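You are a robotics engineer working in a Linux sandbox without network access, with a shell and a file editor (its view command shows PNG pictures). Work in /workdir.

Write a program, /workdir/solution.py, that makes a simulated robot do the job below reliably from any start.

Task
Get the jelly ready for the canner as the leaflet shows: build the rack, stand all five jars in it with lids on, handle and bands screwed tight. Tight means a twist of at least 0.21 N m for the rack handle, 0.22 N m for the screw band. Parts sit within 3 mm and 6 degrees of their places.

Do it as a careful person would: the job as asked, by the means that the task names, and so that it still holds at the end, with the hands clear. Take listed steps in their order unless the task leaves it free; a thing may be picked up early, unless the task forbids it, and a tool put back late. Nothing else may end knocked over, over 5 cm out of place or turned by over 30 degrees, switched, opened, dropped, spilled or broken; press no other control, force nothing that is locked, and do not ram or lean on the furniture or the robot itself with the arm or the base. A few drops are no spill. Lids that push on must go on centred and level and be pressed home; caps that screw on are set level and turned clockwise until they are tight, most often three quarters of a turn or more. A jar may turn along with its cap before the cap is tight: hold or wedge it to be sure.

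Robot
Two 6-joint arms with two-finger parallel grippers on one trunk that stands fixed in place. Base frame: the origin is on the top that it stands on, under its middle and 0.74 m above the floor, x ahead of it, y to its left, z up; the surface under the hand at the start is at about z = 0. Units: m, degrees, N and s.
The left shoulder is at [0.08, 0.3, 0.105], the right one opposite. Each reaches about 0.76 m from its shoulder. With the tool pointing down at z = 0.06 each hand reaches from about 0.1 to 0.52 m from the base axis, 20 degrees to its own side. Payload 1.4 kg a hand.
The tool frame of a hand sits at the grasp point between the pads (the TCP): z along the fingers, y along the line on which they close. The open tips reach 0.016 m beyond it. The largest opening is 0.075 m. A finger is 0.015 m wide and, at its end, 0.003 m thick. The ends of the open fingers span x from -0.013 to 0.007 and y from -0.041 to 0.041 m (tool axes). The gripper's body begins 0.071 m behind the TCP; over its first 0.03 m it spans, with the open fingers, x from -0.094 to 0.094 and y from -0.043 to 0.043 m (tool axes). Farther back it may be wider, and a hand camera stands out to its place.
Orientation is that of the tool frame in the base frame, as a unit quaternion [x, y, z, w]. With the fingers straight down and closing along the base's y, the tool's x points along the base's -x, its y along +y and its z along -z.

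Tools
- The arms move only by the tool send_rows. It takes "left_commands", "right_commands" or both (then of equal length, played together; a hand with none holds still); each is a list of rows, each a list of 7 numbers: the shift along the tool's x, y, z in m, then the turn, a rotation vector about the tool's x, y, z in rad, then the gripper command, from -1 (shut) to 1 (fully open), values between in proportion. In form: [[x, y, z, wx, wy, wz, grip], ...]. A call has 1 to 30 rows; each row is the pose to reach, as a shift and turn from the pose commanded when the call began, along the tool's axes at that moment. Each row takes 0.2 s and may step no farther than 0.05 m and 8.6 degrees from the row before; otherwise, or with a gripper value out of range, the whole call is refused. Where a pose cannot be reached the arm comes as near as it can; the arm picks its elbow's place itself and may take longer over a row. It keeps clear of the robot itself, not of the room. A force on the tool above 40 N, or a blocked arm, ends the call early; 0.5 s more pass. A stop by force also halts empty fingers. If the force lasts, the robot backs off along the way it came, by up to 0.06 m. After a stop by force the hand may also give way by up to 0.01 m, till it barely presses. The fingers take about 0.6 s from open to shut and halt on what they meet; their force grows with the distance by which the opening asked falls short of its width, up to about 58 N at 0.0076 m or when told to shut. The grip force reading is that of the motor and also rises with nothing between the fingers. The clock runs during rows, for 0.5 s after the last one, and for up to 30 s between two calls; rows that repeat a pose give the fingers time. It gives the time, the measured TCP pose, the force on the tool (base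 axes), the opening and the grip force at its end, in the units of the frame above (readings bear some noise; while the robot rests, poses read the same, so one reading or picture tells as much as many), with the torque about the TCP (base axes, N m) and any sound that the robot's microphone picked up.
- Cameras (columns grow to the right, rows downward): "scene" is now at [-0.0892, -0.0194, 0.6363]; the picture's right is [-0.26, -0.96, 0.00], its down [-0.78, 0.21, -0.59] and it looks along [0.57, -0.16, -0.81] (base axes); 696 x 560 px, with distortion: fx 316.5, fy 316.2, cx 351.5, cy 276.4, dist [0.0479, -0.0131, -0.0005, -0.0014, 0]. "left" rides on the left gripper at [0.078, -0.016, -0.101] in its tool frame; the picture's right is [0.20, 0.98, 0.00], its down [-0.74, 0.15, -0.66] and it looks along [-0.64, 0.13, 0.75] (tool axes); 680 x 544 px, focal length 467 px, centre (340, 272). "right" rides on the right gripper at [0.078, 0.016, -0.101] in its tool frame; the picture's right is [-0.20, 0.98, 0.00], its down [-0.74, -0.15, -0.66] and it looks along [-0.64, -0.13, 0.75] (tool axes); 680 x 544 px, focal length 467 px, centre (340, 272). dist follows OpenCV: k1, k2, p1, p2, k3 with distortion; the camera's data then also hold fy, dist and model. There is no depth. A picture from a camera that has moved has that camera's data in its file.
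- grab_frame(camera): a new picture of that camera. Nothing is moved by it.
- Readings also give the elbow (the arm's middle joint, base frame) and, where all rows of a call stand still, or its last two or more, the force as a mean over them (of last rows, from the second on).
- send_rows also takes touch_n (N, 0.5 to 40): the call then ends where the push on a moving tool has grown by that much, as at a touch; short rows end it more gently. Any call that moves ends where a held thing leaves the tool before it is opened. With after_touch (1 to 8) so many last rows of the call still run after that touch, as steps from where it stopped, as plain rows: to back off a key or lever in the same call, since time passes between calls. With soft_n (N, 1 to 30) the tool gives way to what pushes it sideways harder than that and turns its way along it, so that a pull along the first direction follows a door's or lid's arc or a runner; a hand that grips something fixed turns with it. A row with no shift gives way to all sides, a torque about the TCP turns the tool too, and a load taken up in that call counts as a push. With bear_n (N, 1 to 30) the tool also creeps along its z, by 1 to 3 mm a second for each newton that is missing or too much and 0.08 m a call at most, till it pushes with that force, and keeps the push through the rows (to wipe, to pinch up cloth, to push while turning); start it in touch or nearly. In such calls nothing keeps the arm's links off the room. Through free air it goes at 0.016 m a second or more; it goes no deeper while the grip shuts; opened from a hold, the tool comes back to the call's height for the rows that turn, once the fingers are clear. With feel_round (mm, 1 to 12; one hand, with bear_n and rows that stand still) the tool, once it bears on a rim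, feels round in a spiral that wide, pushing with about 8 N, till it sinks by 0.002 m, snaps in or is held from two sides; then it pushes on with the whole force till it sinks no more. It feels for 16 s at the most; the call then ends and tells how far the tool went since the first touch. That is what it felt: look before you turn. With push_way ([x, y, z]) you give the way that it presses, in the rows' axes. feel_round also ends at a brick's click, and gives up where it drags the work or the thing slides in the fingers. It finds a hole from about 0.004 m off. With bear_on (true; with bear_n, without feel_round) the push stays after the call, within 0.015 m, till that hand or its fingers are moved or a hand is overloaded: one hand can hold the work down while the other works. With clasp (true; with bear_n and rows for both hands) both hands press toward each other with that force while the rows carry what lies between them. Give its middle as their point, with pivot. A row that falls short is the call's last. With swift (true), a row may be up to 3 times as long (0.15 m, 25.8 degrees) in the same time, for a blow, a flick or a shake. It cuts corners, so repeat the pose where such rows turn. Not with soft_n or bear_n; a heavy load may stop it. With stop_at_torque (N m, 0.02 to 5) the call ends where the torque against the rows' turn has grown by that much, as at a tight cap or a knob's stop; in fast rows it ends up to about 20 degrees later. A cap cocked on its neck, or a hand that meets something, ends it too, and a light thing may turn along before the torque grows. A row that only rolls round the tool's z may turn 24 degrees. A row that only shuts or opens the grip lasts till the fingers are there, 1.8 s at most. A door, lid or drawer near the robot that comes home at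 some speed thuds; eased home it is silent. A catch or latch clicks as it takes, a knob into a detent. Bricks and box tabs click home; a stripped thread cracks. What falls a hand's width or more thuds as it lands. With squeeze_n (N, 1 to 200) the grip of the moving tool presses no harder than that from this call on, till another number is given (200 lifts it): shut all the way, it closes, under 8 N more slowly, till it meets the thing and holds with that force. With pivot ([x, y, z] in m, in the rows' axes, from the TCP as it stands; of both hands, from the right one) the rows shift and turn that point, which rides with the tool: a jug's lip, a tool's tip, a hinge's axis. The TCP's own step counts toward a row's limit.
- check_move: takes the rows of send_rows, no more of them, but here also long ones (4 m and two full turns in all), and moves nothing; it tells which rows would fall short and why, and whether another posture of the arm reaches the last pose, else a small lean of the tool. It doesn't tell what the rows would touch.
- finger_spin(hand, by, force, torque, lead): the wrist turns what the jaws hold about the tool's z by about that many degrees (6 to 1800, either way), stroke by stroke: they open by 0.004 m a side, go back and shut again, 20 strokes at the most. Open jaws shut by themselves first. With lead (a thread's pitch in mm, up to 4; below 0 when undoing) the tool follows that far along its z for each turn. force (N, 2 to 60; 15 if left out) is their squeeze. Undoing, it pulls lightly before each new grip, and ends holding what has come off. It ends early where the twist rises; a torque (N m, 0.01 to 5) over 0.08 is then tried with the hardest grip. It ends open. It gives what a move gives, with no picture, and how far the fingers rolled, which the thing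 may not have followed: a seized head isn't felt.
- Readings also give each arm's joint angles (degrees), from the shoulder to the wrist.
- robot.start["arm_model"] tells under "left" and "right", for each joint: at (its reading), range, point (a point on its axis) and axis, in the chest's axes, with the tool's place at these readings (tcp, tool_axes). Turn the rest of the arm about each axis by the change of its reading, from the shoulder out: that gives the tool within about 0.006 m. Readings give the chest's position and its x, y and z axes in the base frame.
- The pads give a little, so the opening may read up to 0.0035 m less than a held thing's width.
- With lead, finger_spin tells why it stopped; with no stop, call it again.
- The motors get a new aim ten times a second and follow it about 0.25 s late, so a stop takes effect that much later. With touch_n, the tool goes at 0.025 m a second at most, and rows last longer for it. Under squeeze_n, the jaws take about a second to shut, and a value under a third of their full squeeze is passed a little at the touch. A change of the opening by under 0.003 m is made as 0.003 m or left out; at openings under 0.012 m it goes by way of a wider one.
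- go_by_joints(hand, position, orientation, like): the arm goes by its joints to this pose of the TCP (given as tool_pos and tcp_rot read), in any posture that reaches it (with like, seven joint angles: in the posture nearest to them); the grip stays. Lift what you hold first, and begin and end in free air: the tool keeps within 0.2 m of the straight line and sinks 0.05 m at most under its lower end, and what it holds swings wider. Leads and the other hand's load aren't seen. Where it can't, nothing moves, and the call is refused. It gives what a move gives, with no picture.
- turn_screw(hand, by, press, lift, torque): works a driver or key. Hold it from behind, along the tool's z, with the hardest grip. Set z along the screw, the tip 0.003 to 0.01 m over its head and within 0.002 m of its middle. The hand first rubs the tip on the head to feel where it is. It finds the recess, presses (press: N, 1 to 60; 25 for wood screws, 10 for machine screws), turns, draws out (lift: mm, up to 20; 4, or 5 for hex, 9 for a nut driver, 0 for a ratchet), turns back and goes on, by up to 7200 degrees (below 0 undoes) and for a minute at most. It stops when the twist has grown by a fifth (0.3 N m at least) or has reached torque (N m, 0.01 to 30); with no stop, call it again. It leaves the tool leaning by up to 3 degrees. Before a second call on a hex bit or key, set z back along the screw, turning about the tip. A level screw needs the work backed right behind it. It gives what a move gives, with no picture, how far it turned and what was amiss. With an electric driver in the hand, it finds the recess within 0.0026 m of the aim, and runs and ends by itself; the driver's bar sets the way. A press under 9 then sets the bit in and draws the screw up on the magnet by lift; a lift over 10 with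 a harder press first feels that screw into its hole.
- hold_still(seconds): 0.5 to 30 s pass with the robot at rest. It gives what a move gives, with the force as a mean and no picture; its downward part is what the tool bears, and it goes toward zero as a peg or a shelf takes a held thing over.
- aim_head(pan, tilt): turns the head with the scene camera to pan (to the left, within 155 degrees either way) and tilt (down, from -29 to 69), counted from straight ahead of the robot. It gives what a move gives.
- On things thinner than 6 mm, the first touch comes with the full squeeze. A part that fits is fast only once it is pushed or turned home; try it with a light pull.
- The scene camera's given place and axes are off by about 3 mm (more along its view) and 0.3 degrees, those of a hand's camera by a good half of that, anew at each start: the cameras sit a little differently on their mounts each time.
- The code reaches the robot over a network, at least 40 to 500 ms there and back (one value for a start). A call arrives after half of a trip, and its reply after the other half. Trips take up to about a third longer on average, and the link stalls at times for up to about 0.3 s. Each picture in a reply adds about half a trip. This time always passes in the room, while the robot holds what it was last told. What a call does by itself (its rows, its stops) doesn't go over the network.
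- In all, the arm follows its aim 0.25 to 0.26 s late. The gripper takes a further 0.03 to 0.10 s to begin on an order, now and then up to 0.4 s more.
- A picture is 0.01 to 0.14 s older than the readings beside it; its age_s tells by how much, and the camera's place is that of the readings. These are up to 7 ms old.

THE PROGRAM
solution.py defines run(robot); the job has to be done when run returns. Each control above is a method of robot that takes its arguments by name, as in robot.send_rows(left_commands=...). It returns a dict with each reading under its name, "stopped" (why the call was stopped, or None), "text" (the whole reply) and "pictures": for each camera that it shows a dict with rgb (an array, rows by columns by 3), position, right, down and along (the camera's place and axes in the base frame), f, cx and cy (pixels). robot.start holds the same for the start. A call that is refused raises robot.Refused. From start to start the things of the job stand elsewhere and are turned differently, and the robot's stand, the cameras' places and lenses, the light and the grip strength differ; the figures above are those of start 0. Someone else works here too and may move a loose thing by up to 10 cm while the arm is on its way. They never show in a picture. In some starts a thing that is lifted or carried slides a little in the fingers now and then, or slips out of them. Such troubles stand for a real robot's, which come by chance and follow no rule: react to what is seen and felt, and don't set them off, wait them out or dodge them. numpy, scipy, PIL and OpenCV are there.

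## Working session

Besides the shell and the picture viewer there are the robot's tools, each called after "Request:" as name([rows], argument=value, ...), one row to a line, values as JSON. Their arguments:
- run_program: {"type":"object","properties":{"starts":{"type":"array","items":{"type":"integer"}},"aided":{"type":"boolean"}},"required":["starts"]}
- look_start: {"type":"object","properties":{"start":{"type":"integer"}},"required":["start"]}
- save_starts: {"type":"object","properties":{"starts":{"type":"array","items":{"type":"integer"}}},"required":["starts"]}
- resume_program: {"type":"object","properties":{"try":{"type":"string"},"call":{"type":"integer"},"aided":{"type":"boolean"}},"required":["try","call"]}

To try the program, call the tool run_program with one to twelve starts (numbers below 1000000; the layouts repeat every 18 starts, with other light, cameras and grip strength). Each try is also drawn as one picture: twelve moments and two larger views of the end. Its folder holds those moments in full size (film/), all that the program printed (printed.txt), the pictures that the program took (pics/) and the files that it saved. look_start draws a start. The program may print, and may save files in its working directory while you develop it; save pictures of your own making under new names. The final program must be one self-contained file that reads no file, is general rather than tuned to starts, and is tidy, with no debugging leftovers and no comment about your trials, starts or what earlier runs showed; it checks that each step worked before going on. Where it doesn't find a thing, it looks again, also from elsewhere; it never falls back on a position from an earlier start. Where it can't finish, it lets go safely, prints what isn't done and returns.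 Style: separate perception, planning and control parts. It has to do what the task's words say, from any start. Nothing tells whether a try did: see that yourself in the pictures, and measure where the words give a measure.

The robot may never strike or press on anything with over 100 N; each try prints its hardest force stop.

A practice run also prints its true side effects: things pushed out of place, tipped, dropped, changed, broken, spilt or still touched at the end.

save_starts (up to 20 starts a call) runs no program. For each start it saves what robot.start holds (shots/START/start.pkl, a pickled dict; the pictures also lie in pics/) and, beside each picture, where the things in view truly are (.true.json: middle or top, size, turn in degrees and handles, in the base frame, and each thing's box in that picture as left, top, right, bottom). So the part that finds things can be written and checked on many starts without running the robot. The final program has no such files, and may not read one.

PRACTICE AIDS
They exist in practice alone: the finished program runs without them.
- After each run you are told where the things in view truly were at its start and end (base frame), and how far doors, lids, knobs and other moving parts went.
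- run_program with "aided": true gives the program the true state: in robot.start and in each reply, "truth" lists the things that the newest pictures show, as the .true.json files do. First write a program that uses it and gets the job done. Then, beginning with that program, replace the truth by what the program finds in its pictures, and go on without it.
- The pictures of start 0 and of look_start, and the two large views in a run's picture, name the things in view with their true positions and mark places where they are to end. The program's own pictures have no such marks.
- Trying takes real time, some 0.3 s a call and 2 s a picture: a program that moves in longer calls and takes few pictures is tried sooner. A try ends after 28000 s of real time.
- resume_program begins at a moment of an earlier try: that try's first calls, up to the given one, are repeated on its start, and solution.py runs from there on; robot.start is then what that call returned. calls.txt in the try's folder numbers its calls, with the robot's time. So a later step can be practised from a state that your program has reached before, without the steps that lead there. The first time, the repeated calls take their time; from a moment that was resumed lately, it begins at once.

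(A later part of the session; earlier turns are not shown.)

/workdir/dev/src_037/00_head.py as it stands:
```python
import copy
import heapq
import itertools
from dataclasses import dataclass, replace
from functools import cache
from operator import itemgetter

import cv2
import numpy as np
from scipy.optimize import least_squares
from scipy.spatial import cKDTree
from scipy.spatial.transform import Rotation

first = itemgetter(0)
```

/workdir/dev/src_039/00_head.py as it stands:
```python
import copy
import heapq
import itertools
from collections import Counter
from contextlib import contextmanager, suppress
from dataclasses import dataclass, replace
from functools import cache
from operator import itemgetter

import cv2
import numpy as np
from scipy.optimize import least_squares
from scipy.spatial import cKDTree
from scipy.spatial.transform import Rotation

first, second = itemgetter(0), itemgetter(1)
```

View /workdir/tmp/o.png

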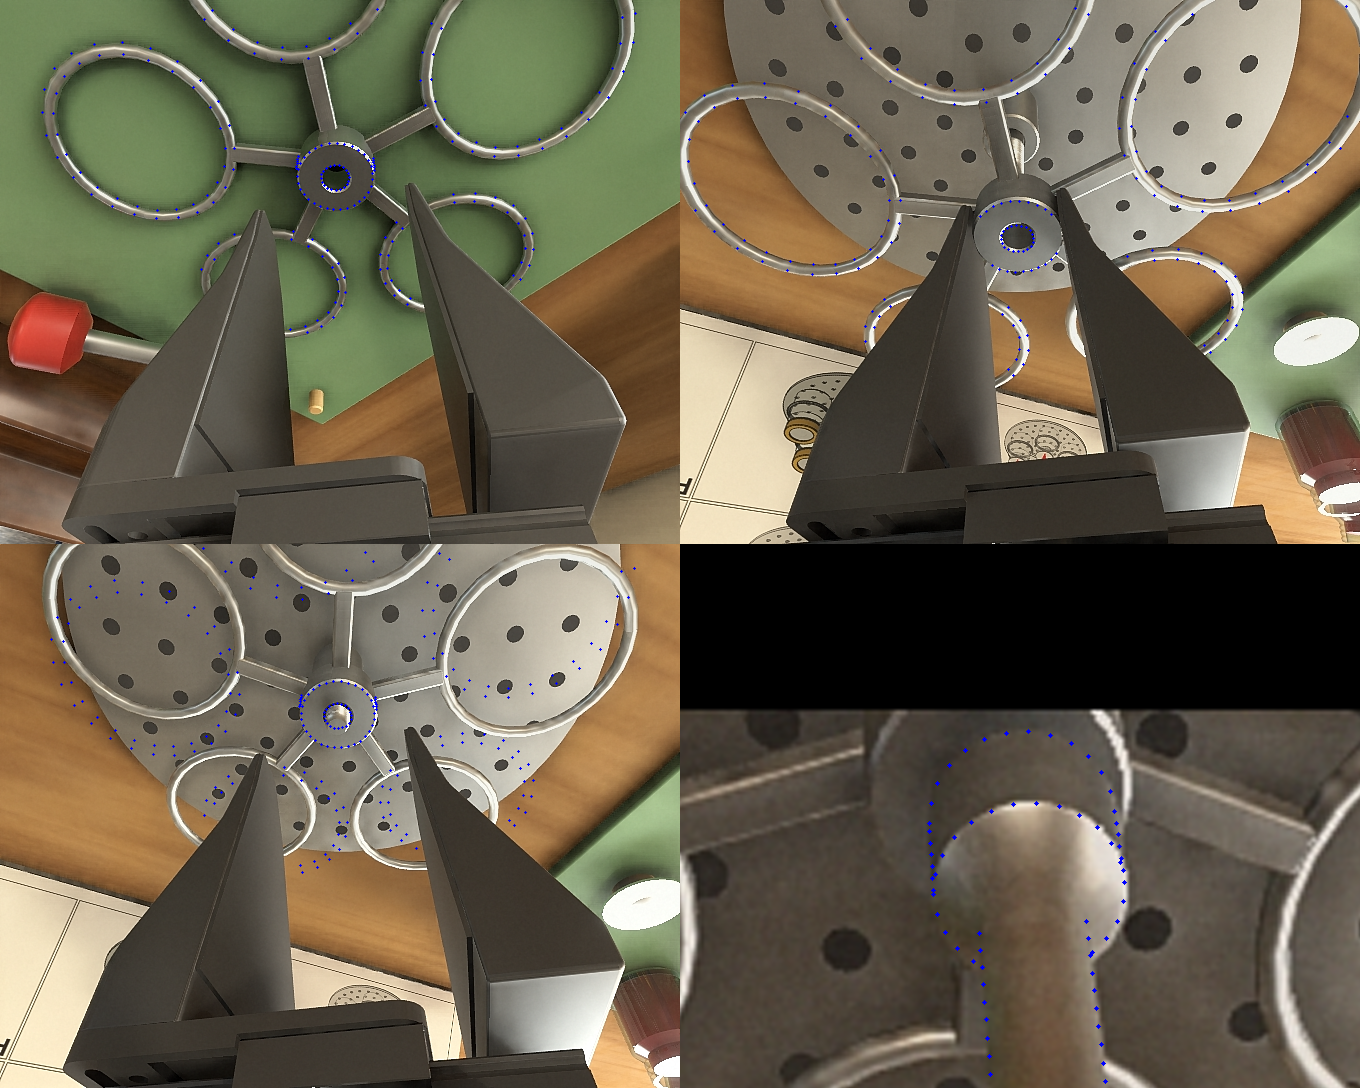

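```bash
cd /workdir; wc -l dev/src/*; ls dev runs | head -100; cat dev/src/00_head.py dev/src/41_hand.py
```

```text
    16 dev/src/00_head.py
   159 dev/src/10_kin.py
   185 dev/src/20_view.py
   211 dev/src/21_fit.py
    38 dev/src/22_hand.py
   145 dev/src/23_parts.py
   105 dev/src/24_survey.py
   213 dev/src/25_world.py
   171 dev/src/26_close.py
   185 dev/src/30_room.py
   272 dev/src/31_plan.py
   251 dev/src/40_arm.py
   284 dev/src/41_hand.py
   337 dev/src/50_job.py
  2572 total
dev:
a2.py
a3.py
a4.py
ana.py
build.sh
cal1.py
cal2.py
cal3.py
cal4.py
cal5.py
cal6.py
cal7.py
cal8.py
common.py
crop.py
dry.py
e1.py
e2.py
e3.py
e4.py
e5.py
e6.py
exp_base.py
fing.py
fitkin.py
geo.py
kin.py
lib.py
lint.py
mock.py
mont.py
n.sh
nr.py
scenes.py
spy.py
src
src_037
src_039
sv1.py
t1.py
t10.py
t10_.py
t11.py
t11_.py
t12.py
t12_.py
t13.py
t13_.py
t14.py
t14_.py
t15.py
t15_.py
t16.py
t16_.py
t2.py
t2_.py
t3.py
t3_.py
t4.py
t4_.py
t5.py
t5_.py
t6.py
t6_.py
t7.py
t7_.py
t8.py
t8_.py
t9.py
t9_.py
tb.py
tc.py
watch.py
x1.py
x2.py

runs:
002_start15
003_start0
004_start0
005_start0
005_start12
005_start30
006_start15
007_start0
007_start1
007_start2
007_start3
007_start4
007_start5
007_start6
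007_start7
007_start8
008_start10
008_start11
008_start12
008_start13
008_start14
008_start15
import copy
import itertools
from collections import Counter
from contextlib import contextmanager, suppress
from dataclasses import dataclass, replace
from functools import cache
from operator import itemgetter

import cv2
import numpy as np
from scipy.optimize import least_squares
from scipy.spatial import cKDTree
from scipy.spatial.transform import Rotation

first, second = itemgetter(0), itemgetter(1)

# ---------------------------------------------------------------------------
# Control: what a hand can do with a part
# ---------------------------------------------------------------------------

HARDEST_GRIP = 60
HANDLE_TWIST, BAND_TWIST = 0.3, 0.35    # N m as felt, well over what counts as tight

# A band goes on near side first: its tilt, and its shift away from the camera and up, from over the lid.
BAND_WAY = ((BAND_TILT, -0.0025, 0.008), (BAND_TILT, -0.0025, 0.0008), (BAND_TILT, 0.0025, 0.0005),
            (0, 0.002, -0.003), (0, 0, -0.007))


class Hand(Arm):
    def __init__(self, link, side, world):
        super().__init__(link, side)
        self.world = world
        self.cargo, self.grip = None, None    # the part that it holds, in tool axes, and how

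    @property
    def foot(self):
        return self.cargo.frame[:3, 3]

    @property
    def carried(self):
        return self.tool @ self.cargo.frame

    @property
    def mover(self):
        return Mover(self.model, self.grip.width if self.cargo else self.opening, self.cargo)

    def holds(self, grip):
        return abs(self.width + 0.001 - grip.width) < 0.0035

    # Getting about

    def go(self, tool, room=None):
        """Goes to a pose by a free route."""
        corners = self.mover.route(self.tool, tool, room or Room(self.world.columns()))
        if corners is None:
            raise Setback(f'the {self.side} arm finds no free way')
        note('go', legs=[round(100 * span(a, b)) for a, b in zip(corners, corners[1:])], to=tool)  #dev
        for a, b in zip(corners, corners[1:]):
            self.drive(a, b, span(a, b) / (0.032 if self.cargo else 0.042))
            if np.abs(self.q - b).max() > 0.04:
                note('ASTRAY', by=np.degrees(self.q - b))  #dev
                self.reset_aim()
                self.drive(self.q, b, 2)

    def park(self):
        if travel(self.tool, parked(self.side)) > 0.08:
            self.go(parked(self.side))

    def retreat(self, far=0.035):
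        """Draws the fingers back along their length, as far as the arm can."""
        for tool in (backed(self.tool, far * share) for share in (1, 0.7, 0.4)):
            if self.model.joints(tool, 0) is not None:
                return self.move(tool)

    # Taking up and setting down

    def close_on(self, part, grip, tool, squeeze):
        """Goes the last of the way and grips. Returns the part's pose in tool axes."""
        for _ in range(2):
            self.move(tool, 0.01)
            if np.linalg.norm(gap(self.tool, tool)[:3]) < 0.002:
                break
        before = self.tool  #dev
        self.shut(squeeze)
        note('shut', width=self.width * 1e3, miss=gap(tool, before), moved=gap(before, self.tool))  #dev
        if not self.holds(grip):
            raise Setback(f'the fingers missed the {part.kind.name}')
        held = inverse(self.tool) @ part.frame
        return shifted(held, -apply(held, grip.height * UP) * (0, 1, 0))

    def take(self, part, grip, tool, backs=(APPROACH, APPROACH / 2)):
        """Comes up to a part, looking at it from these distances, and grips it."""
        self.opening = grip.opening
        self.go(backed(tool, backs[0]))
        for count in range(5):
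            before, seen = part.frame, locate(self.look(), self.world, part, 0.008 if count else 0.02)
            if seen is None:
                self.world.lose(part)
                raise Setback(f'the {part.kind.name} is not where it was')
            part.frame, part.sure, tool = seen, True, seen @ inverse(before) @ tool
            if seen[:3, 2] @ before[:3, 2] < 0.85 or part.kind is LID and seen[2, 3] < before[2, 3] - 0.006:
                raise Setback(f'the {part.kind.name} lies otherwise than it seemed to')
            if count >= len(backs) - 1 and distance(*(apply(f, grip.height * UP) for f in (before, seen))) < 0.004:
                break
            room = Room(self.world.columns(part))
            if part in self.world.loose and self.mover.crowding(backed(tool, 0, 0.004), room)[0] > 1:
                better = stance(self.model, part.kind, grip, Spot(seen, empty=False), inverse(seen) @ tool, room)[1]
                tool = tool if better is None else better
            self.go(backed(tool, backs[min(count + 1, len(backs) - 1)]))
        self.cargo, self.grip = Part(part.kind, self.close_on(part, grip, tool, grip.squeeze)), grip
        self.load = part.kind.weight
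        self.world.take(part)

    def lift(self):
        """Raises the cargo from where it stood or lay, and clear of the stud or the rings if that was in the rack."""
        if self.world.in_rack(self.carried[:3, 3]):
            self.move(backed(self.tool, 0, max(self.cargo.kind.entry + HOVER - self.carried[2, 3], 0.01)), 0.008)
        else:
            self.move(lifted(self.carried, self.tool), 0.012)

    def see_cargo(self):
        """Looks how the cargo sits in the fingers. Returns the view with the cargo masked, or None if that's hidden."""
        view = self.look()
        if not self.holds(self.grip):
            raise Setback(f'the {self.cargo.kind.name} has slipped')
        hide_nearer(view, [part for part in self.world.racked() if part.kind is HANDLE], self.carried[:3, 3])
        if (held := locate_in_hand(view, self.tool, self.cargo, self.grip)) is None:
            return None
        self.cargo.frame = held
        hide_part(view, Part(self.cargo.kind, self.carried))
        return view

    def over(self, frame, height):
        """The tool's pose from which the shoulder alone would lower the cargo by this height into that pose."""
        q = self.model.joints(frame @ inverse(self.cargo.frame), 0)
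        if q is None:
            raise Setback(f'the place for the {self.cargo.kind.name} is out of reach')
        return self.model.tool(self.landing(q, self.foot, frame[2, 3] + height))

    def facing(self, spot, room):
        """The pose that the cargo is to take at a spot: that way round which suits the arm."""
        tool = stance(self.model, self.cargo.kind, self.grip, spot, inverse(self.cargo.frame), room)[1]
        if tool is None:
            raise Setback(f'no room to put the {self.cargo.kind.name} down')
        return tool @ self.cargo.frame

    def let_go(self):
        self.cargo, self.load = None, 0.0
        self.press(0)
        self.open(self.grip.opening)
        self.retreat()

    def set_down(self, spot):
        """Brings the cargo to a resting spot and lowers it till it stands."""
        kind, frame = self.cargo.kind, self.facing(spot, Room(self.world.columns()))
        self.go(self.over(frame, 0.025))
        self.see_cargo()
        self.move(self.over(frame, HOVER))
        self.lower(self.foot, frame[2, 3] - 0.008)
        note('set down', at=self.carried, truth=(kind, frame))  #dev
        self.world.loose.append(Part(kind, frame, sure=True))
        self.let_go()

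    def abandon(self):
        """Lowers the cargo onto whatever is below it and lets go."""
        with suppress(Setback):
            self.lower(self.foot, -0.005, touch_n=6)
        self.let_go()

    # Putting into the rack

    def aim_at(self, place, spin):
        """Hovers with the cargo till it and its place show in line. Returns the pose in which it is to enter."""
        world, kind = self.world, self.cargo.kind
        rise, hover = pose(place=(kind.entry - kind.seat) * UP), HOVER + 0.012 * (kind is BAND)
        entry = world.rack @ world.seat(kind, place) @ rise @ spin
        for count in range(5):
            tool = self.over(entry, hover)
            if travel(self.tool, tool) > 0.03:
                self.go(tool)
            else:
                self.move(tool)
            if (view := self.see_cargo()) is None or (seat := locate_seat(view, world, kind, place)) is None:
                hover += 0.005
                continue
            entry = levelled(seat @ rise) @ spin
            miss = gap(self.model.tool(self.landing(self.q, self.foot, entry[2, 3])) @ self.cargo.frame, entry)
            note('aim', miss=miss)  #dev
            if count > 2 or np.linalg.norm(miss[:3]) < 0.0025 and np.linalg.norm(miss[3:]) < 0.03:
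                return entry
        raise Setback(f"the {kind.name} or its place doesn't show")

    def feel_down(self, entry, depth):
        """Lowers the cargo through its entry pose, by that depth at most. Returns how far it has gone in."""
        self.trim(self.foot, entry[:3, 3], self.cargo.kind.slack)
        sunk = entry[2, 3] - self.lower(self.foot, entry[2, 3] - depth)
        note('lowered', sunk=1e3 * sunk, off=1e3 * (self.carried - entry)[:2, 3], truth=(self.cargo.kind, entry))  #dev
        return sunk

    def slide_in(self, entry):
        """Lowers the cargo onto the stud or into its ring. Returns whether it went all the way."""
        depth = self.cargo.kind.entry - self.cargo.kind.seat
        if self.feel_down(entry, 0.01) < 0.005:
            return False
        self.move(shifted(entry, -depth * UP) @ inverse(self.cargo.frame), 0.006)
        self.press(3)
        note('slid', above=1e3 * (self.carried[2, 3] - entry[2, 3] + depth))  #dev
        if self.carried[2, 3] < entry[2, 3] - depth + 0.0035:
            return True
        self.move(backed(entry @ inverse(self.cargo.frame), 0, 0.005), 0.006)
        return False

    def lay_on(self, entry):
        """Lowers the lid till it, or a fingertip beside it, is on the jar's rim. Returns whether that is so."""
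        return self.feel_down(entry, 0.006) > -0.004

    def start_on(self, entry):
        """Sets the handle on the stud and gives it a first turn. Returns whether it stands on the thread."""
        self.feel_down(entry, 0.009)
        self.turn(entry, -FIRST_TURN, push=-5 * UP)
        self.press(1)
        rack = None if (view := self.see_cargo()) is None else locate_rack(view, self.world)
        stud = entry[:3, 3] if rack is None else apply(rack, STUD_TOP * UP)
        note('turned on', foot=(self.carried[:3, 3] - stud) * 1e3, truth=(HANDLE, entry))  #dev
        if distance(self.carried[:3, 3], stud) < 0.002:
            return True
        self.turn(entry, FIRST_TURN + 0.1, push=0 * UP)
        return False

    def tilt_on(self, entry):
        """Works the band over its lid. Returns whether it has sunk onto the jar's thread."""
        level = entry @ inverse(self.cargo.frame)
        away = np.cross(level[:3, 1], UP)
        keys = [shifted(tipped(level, entry[:3, 3], tilt), out * away + up * UP) for tilt, out, up in BAND_WAY]
        self.move(keys[0], 0.01)
        for start, end in zip(keys, keys[1:]):
            self.pass_through([blend(start, end, part) for part in (0.25, 0.5, 0.75, 1)])
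        note('tilted on', foot=1e3 * (self.carried - entry)[:3, 3], truth=(BAND, entry))  #dev
        return self.carried[2, 3] < entry[2, 3] - 0.0045

    def put_in(self, place, room):
        """Brings the cargo to its place in the rack and lets go once it sits there."""
        world, kind = self.world, self.cargo.kind
        seat = world.rack @ world.seat(kind, place)
        spin = inverse(seat) @ self.facing(Spot(seat, place), room)
        enter = {HANDLE: self.start_on, LID: self.lay_on, BAND: self.tilt_on}.get(kind, self.slide_in)
        for _ in range(4):
            if enter(self.aim_at(place, spin)):
                world.put(kind, place)
                return self.let_go()
            self.move(self.model.tool(self.landing(self.q, self.foot, self.carried[2, 3] + 0.012)), 0.006)
        raise Setback(f"the {kind.name} doesn't go into its place")

    # Screwing

    def sight(self, part, place):
        """Looks where a part in the rack stands now. Returns whether it shows."""
        if (seen := locate_racked(self.look(), self.world, part.kind.shape, part.frame, place)) is not None:
            part.frame = pose(part.frame[:3, :3], seen[:3, 3])
        return seen is not None

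    def stroke(self, part, hold, halts, push):
        """Grips a part in the rack and turns it clockwise, halting at these angles to feel the twist.

        Lets go and returns True as soon as that has been high twice; else it turns back for the next stroke."""
        grip, made, high = part.kind.grips[0], 0, 0
        self.close_on(part, grip, part.frame @ hold, HARDEST_GRIP)
        start = self.tool
        for angle in halts:
            self.turn(part.frame, made - angle, turned(start, part.frame, -made), -push * UP)
            made, high = angle, (high + 1) * (self.twist_about(part.frame) > HANDLE_TWIST)
            note('stroke', deg=np.degrees(made), z=part.frame[2, 3] * 1e3, twist=self.twist_about(part.frame), force=self.force, truth=(part.kind, part.frame), truth2=('plate', part.frame))  #dev
            if high == 2:
                break
        self.press(0)
        self.open(grip.width + TURNING_PLAY)
        if high < 2:
            self.turn(part.frame, made, backed(turned(part.frame @ hold, part.frame, -made), 0.008))
        return high == 2


def wring(twister, holder):
    """Turns the band of a jar that both hands hold till both feel it tight. Returns whether they did."""
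    for _ in range(14):
        start, jar = twister.tool, twister.carried
        idle = np.array([hand.twist_about(jar) for hand in (twister, holder)])
        for angle in np.linspace(0, TWIST, 12)[1:]:
            twister.pass_through([turned(start, jar, -angle)], 0 * UP)
            felt = np.abs([hand.twist_about(jar) for hand in (twister, holder)] - idle)
            note('wring', deg=np.degrees(angle), felt=felt, idle=idle, force=np.r_[twister.force, holder.force], w=1e3 * np.array([twister.width, holder.width]), truth=(BAND, jar), truth2=(JAR, jar))  #dev
            if felt.min() > BAND_TWIST:
                twister.press(0)
                return True
        twister.press(0)
        twister.open(twister.grip.width + TURNING_PLAY)
        twister.move(start)
        twister.shut(HARDEST_GRIP)
    return False
```

```bash
cd /workdir; cat dev/src/50_job.py
```

```text
# ---------------------------------------------------------------------------
# The job
# ---------------------------------------------------------------------------

ATTEMPTS, MOST_SETBACKS = 6, 40    # for one step in a row, and in all
FREE_RUN, MOST_RUN = np.radians([1100, 2400])    # turning of the handle: till it may get tight, and at most
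RUN_DOWN = np.radians(450)    # what a band takes from the top of its thread to the lid


class Job:
    def __init__(self, robot):
        self.link, self.world = Link(robot), World()
        self.hands = {side: Hand(self.link, side, self.world) for side in SIDES}
        self.head_home = self.head = tuple(robot.start['head pan, tilt'])
        self.setbacks = 0
        self.shunned = Counter()    # extra costs of the grasps that have failed

    @property
    def planner(self):
        return Planner(self.world, {side: hand.model for side, hand in self.hands.items()}, self.shunned)

    def use(self, side):
        """One hand, with the other out of its way."""
        self.hands[opposite(side)].park()
        return self.hands[side]

    # Looking about

    def head_view(self, pan=0, tilt=0):
        aim = self.head_home[0] + pan, min(self.head_home[1] + tilt, 68)
        if aim != self.head:
            self.head = aim
            self.link.call('aim_head', pan=aim[0], tilt=aim[1])
        view = View(self.link.picture('scene'))
        hide_robot(view, self.hands.values())
        return view

    def head_views(self):
        yield from (self.head_view(*aim) for aim in ((0, 0), (30, 8), (-30, 8), (0, -15)))

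    def hand_views(self, side, tools, room):
        for tool in tools:
            if self.hands[side].mover.crowding(tool, room)[0] < 2:
                self.use(side).go(tool, room)
                yield self.hands[side].look()

    def rack_views(self):
        """Views of the rack by the nearer hand."""
        middle = self.world.rack[:3, 3]
        side = min(SIDES, key=lambda side: distance(BASES[side], middle))
        yield from self.hand_views(side, plate_lookouts(self.hands[side].model, middle), Room(self.world.columns()))

    def all_views(self):
        """Views of the table, the likeliest to show something new first."""
        heads = self.head_views()
        for chosen, count in ((slice(1), 1), (slice(1, None), 3)):
            for hand in self.hands.values():
                hand.park()
            yield from itertools.islice(heads, count)
            for side, hand in self.hands.items():
                yield from self.hand_views(side, list(lookouts(hand.model))[chosen], Room(self.world.columns()))
        yield from self.rack_views()

    def search(self, kinds):
        """Looks about till no part of these kinds is missing."""
        views = self.all_views()
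        while any(map(self.world.missing, kinds)):
            if (view := next(views, None)) is None:
                self.world.ghosts.clear()
                break
            self.world.update(view)
            note('survey', world=self.world)  #dev

    def find_rack(self):
        """Looks afresh where the rack stands and how it is turned. Returns the view that showed it."""
        for hand in self.hands.values():
            hand.park()
        self.world.follow_plate(self.head_view())
        for view in self.rack_views():
            if locate_rack(view, self.world, wide=True) is not None:
                return view
        raise Setback("the rack doesn't show")

    # Getting ready

    def clear_view(self):
        """Lifts the hands and swings the arms aside."""
        for swing in (0, 1):
            for hand in self.hands.values():
                q = solve_joints(hand.side, parked(hand.side)) * (swing, 1, 1, 1, 1, 1)
                hand.drive(hand.q, q, 5 + 9 * swing)

    def find_table(self):
        for view in self.head_views():
            if self.world.find_furniture(view):
                self.world.update(view)
                note('survey', world=self.world)  #dev
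                return
        raise Setback("the rack plate, the mats or the leaflet don't show")

    def calibrate(self):
        """Finds out, by looking at the plate in several postures, where the hands and their cameras truly are."""
        middle, sightings, guesses = self.world.rack[:3, 3], [], {}
        room = Room([(outline, radius + 0.015, height + 0.025) for outline, radius, height in self.world.columns()])
        for side, hand in self.hands.items():
            views, count = [], len(sightings)
            for view in self.hand_views(side, plate_lookouts(hand.model, middle), room):
                views.append(view)
                if sighting := sight_plate(view, middle):
                    read = solve_joints(side, view.told @ inverse(camera_mount(side)))
                    sightings.append(dict(side=side, read=read, ways=hand.ways.copy(), plate=sighting[0]))
            hand.go(parked(side), room)
            if len(sightings) < count + 4 or (mount := find_mount(side, views)) is None:
                self.find_table()
                raise Setback(f"the {side} hand's camera doesn't show the plate and the fingers well enough")
            guesses[side] = ArmModel(side, mount, hand.model.home)
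        models, plate, errors = calibrate(sightings, guesses, middle)
        note('calibrated', errors=errors * 1e3, moved=(plate[:2, 3] - middle[:2]) * 1e3, truth=('plate', plate))  #dev
        if errors.max() > 0.004:
            self.find_table()
            raise Setback('the sightings of the plate disagree')
        for side, hand in self.hands.items():
            hand.model = models[side]
        self.world.rack = plate @ RACK_ON_PLATE

    # The steps of the leaflet

    def install(self, kind):
        """Gets one more part of a kind into the rack, by way of resting spots if need be."""
        world = self.world
        for _ in range(5):
            world.update(self.head_view())
            self.search([kind])
            if (hop := self.planner.next_hop(kind, world.open_places(kind))) is None:
                world.doubt(kind)
                raise Setback(f'no {kind.name} is within reach')
            note('HOP', kind.name, hop=hop)  #dev
            hand, hop.part.frame, place = self.use(hop.side), hop.frame, hop.spot.place
            with self.trying(kind, hop.side, hop.lean):
                hand.take(hop.part, hop.grip, hop.tool)
                hand.lift()
                if place is None:
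                    hand.set_down(hop.spot)
                else:
                    hand.put_in(place, self.planner.seat_room(kind, place))
                    return self.check_seat(hand.look(), kind, place)
        raise Setback(f'the {kind.name} gets no nearer to its place')

    @contextmanager
    def trying(self, *grasp_key):
        """Makes a grasp less likely to be chosen again if what is done with it fails."""
        try:
            yield
        except Setback:
            self.shunned[grasp_key] += 0.6
            raise

    def check_seat(self, view, kind, place):
        """Makes sure that a part sits well in the rack. One that doesn't counts as loose again."""
        world = self.world
        off = measure_seated(view, world, kind, place)
        note('SEATED', kind.name, place=place, off=off, truth=(kind, world.rack @ world.seat(kind, place)), truth2=(JAR if kind in (LID, BAND) else 'plate', world.rack @ world.seat(kind, place)))  #dev
        clamped = kind.count == 1 and (HANDLE, 0) in world.placed
        if not clamped and not sits_well(kind, off):
            world.unseat(kind, place)
            raise Setback(f"the {kind.name} doesn't sit well")

    def reach_for(self, kind, place):
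        """Brings a hand to a part in the rack that is to be turned.

        Returns the hand, the part, the tool's pose in its frame and the angle of a stroke."""
        part = Part(kind, self.world.rack @ self.world.placed[kind, place])
        if (turning := self.planner.turning(kind, place, part.frame)) is None:
            raise Setback(f'no room to turn the {kind.name}')
        side, tool, angle = turning
        note('TURNING', side, deg=np.degrees(angle), q=np.degrees(solve_joints(side, tool)))  #dev
        hand = self.use(side)
        hand.opening = kind.grips[0].width + TURNING_PLAY
        hold = inverse(part.frame) @ tool
        for back in (0.025, 0.01):
            hand.go(backed(part.frame @ hold, back))
            if not hand.sight(part, place):
                raise Setback(f"the {kind.name} doesn't show in its place")
        return hand, part, hold, angle

    def tighten_handle(self, place):
        """Screws the handle down, feeling for the twist, and bearing on the plate so that it doesn't turn along."""
        hand, part, hold, angle = self.reach_for(HANDLE, place)
        while self.world.handle_turn < MOST_RUN:
            near_end = self.world.handle_turn + angle > FREE_RUN
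            halts = np.linspace(0, angle, int(angle / 0.18) + 2 if near_end else 3)[1:]
            self.world.handle_turn += angle
            if hand.stroke(part, hold, halts, 14 if near_end else 6):
                note('HANDLE TIGHT', total=np.degrees(self.world.handle_turn))  #dev
                self.world.tight.add((HANDLE, place))
                hand.retreat(0.025)
                return self.check_seat(self.find_rack(), DIVIDER, place)
            hand.sight(part, place)
        raise Setback("the handle doesn't get tight")

    def run_down(self, place):
        """Screws a band down as far as it goes before the jar turns along."""
        hand, part, hold, angle = self.reach_for(BAND, place)
        count, top = int(np.ceil(RUN_DOWN / angle)), part.frame[2, 3]
        for done in range(1, 2 * count):
            hand.stroke(part, hold, [RUN_DOWN / count], 8)
            hand.sight(part, place)
            if done >= count and part.frame[2, 3] < max(top - 0.0028, JAR.seat + BAND_ON_JAR + 0.001):
                note('RUN DOWN', top=1e3 * top, now=1e3 * part.frame[2, 3], strokes=done)  #dev
                self.world.seal(place, part.frame)
                return hand.retreat(0.025)
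        self.world.unseat(BAND, place)
        raise Setback("the band hasn't caught its thread")

    def tighten_band(self, place):
        """Lifts a jar by its band, tightens that while the other hand holds the glass, and stands the jar back."""
        world = self.world
        jar = Part(SEALED_JAR, world.rack @ world.placed[SEALED_JAR, place])
        room = self.planner.seat_room(SEALED_JAR, place)
        for side, lean, tool in self.planner.lifts(place)[:5]:
            if meeting := self.planner.meeting(side, inverse(tool) @ jar.frame, room):
                break
        else:
            raise Setback('the hands find no place to meet')
        note('LIFT', side, lean=lean, q=np.degrees(solve_joints(side, tool)), meet=meeting[0] @ inverse(tool) @ jar.frame)  #dev
        twister, holder = self.use(side), self.hands[opposite(side)]
        with self.trying(SEALED_JAR, side, lean):
            twister.take(jar, SEALED_JAR.grips[0], tool, (0.03,))
            del world.placed[SEALED_JAR, place]
            twister.lift()
            twister.go(meeting[0])
            self.hold_glass(holder, twister, meeting[1])
            if not wring(twister, holder):
                raise Setback("the band doesn't get tight")
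            world.tight.add((SEALED_JAR, place))
            self.withdraw(holder)
            twister.put_in(place, room)
        self.check_seat(twister.look(), SEALED_JAR, place)

    def hold_glass(self, holder, carrier, hold):
        """Grips the jar that the other hand carries."""
        carrier.see_cargo()
        jar = Part(SEALED_JAR, carrier.carried)
        holder.opening = GLASS_GRIP.opening
        holder.go(backed(jar.frame @ hold, APPROACH), self.room_beside(carrier))
        for back in (APPROACH / 2, 0):
            if (seen := locate_carried(holder.look(), carrier, jar.frame)) is not None:
                jar.frame = seen
            if back:
                holder.move(backed(jar.frame @ hold, back))
        holder.close_on(jar, GLASS_GRIP, jar.frame @ hold, GLASS_GRIP.squeeze)

    def room_beside(self, hand):
        return Room(self.world.columns(), hand.mover.body(hand.tool, hand.q))

    def withdraw(self, hand):
        """Takes an empty hand away from whatever it is at, and parks it."""
        if travel(hand.tool, parked(hand.side)) > 0.08:
            if hand.opening < hand.width - 0.003:
                hand.press(0)
                hand.open(min(hand.width + 0.02, FULL_OPENING))
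            hand.retreat(APPROACH)
            hand.go(parked(hand.side), self.room_beside(self.hands[opposite(hand.side)]))

    # Setbacks

    def recover(self):
        """Sets down what a hand still holds and gets both arms out of the way."""
        for hand in self.hands.values():
            if hand.cargo and hand.opening:
                hand.shut(hand.grip.squeeze)
            if hand.cargo and not hand.holds(hand.grip):
                self.world.upset.add(hand.cargo.kind)
                hand.cargo, hand.load = None, 0.0
        for hand in sorted(self.hands.values(), key=lambda hand: hand.cargo is not None):
            if hand.cargo:
                with suppress(Setback):
                    hand.lift()
                if (spot := self.planner.nearest_rest(hand.side, hand.cargo, hand.grip)) is None:
                    raise Setback(f'no room to set the {hand.cargo.kind.name} down')
                hand.set_down(spot)
            self.withdraw(hand)

    def attempt(self, step, *arguments):
        """Tries a step. Returns whether it has worked."""
        try:
            step(*arguments)
        except Setback as setback:
            self.setbacks += 1
            print(f'Setback: {setback}.')
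            note('SETBACK', str(setback), trace=True)  #dev
            return False
        return True

    def persist(self, step):
        return any(self.attempt(step) for _ in range(ATTEMPTS))

    def steps_left(self):
        """The steps that can be taken now, in the leaflet's order."""
        screwing = {HANDLE: self.tighten_handle, BAND: self.run_down, SEALED_JAR: self.tighten_band}
        for kind in (SEALED_JAR, *KINDS):
            yield from ((screwing[kind], place) for place in self.world.not_tight(kind))
            if self.world.open_places(kind):
                yield self.install, kind

    def work(self):
        self.clear_view()
        if not (self.persist(self.find_table) and self.persist(self.calibrate)):
            return
        self.attempt(self.search, KINDS)
        failures = Counter()
        while step := next((step for step in self.steps_left() if failures[step] < ATTEMPTS), None):
            if self.attempt(*step):
                del failures[step]
                continue
            failures[step] += 1
            if self.setbacks > MOST_SETBACKS or not self.persist(self.recover):
                return
            if failures[step] % 2 == 0:
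                self.attempt(self.find_rack)

    def finish(self):
        """Lets go, clears the hands and says what is left undone."""
        if self.world.rack is not None and not self.attempt(self.recover):
            for hand in self.hands.values():
                if hand.cargo:
                    self.attempt(hand.abandon)
            self.attempt(self.recover)
        undone = self.world.undone()
        print('Not done: ' + '; '.join(undone) + '.' if undone else 'The rack is built and all five jars are sealed.')


def run(robot):
    job = Job(robot)
    watch(job)  #dev
    job.attempt(job.work)
    job.finish()
```

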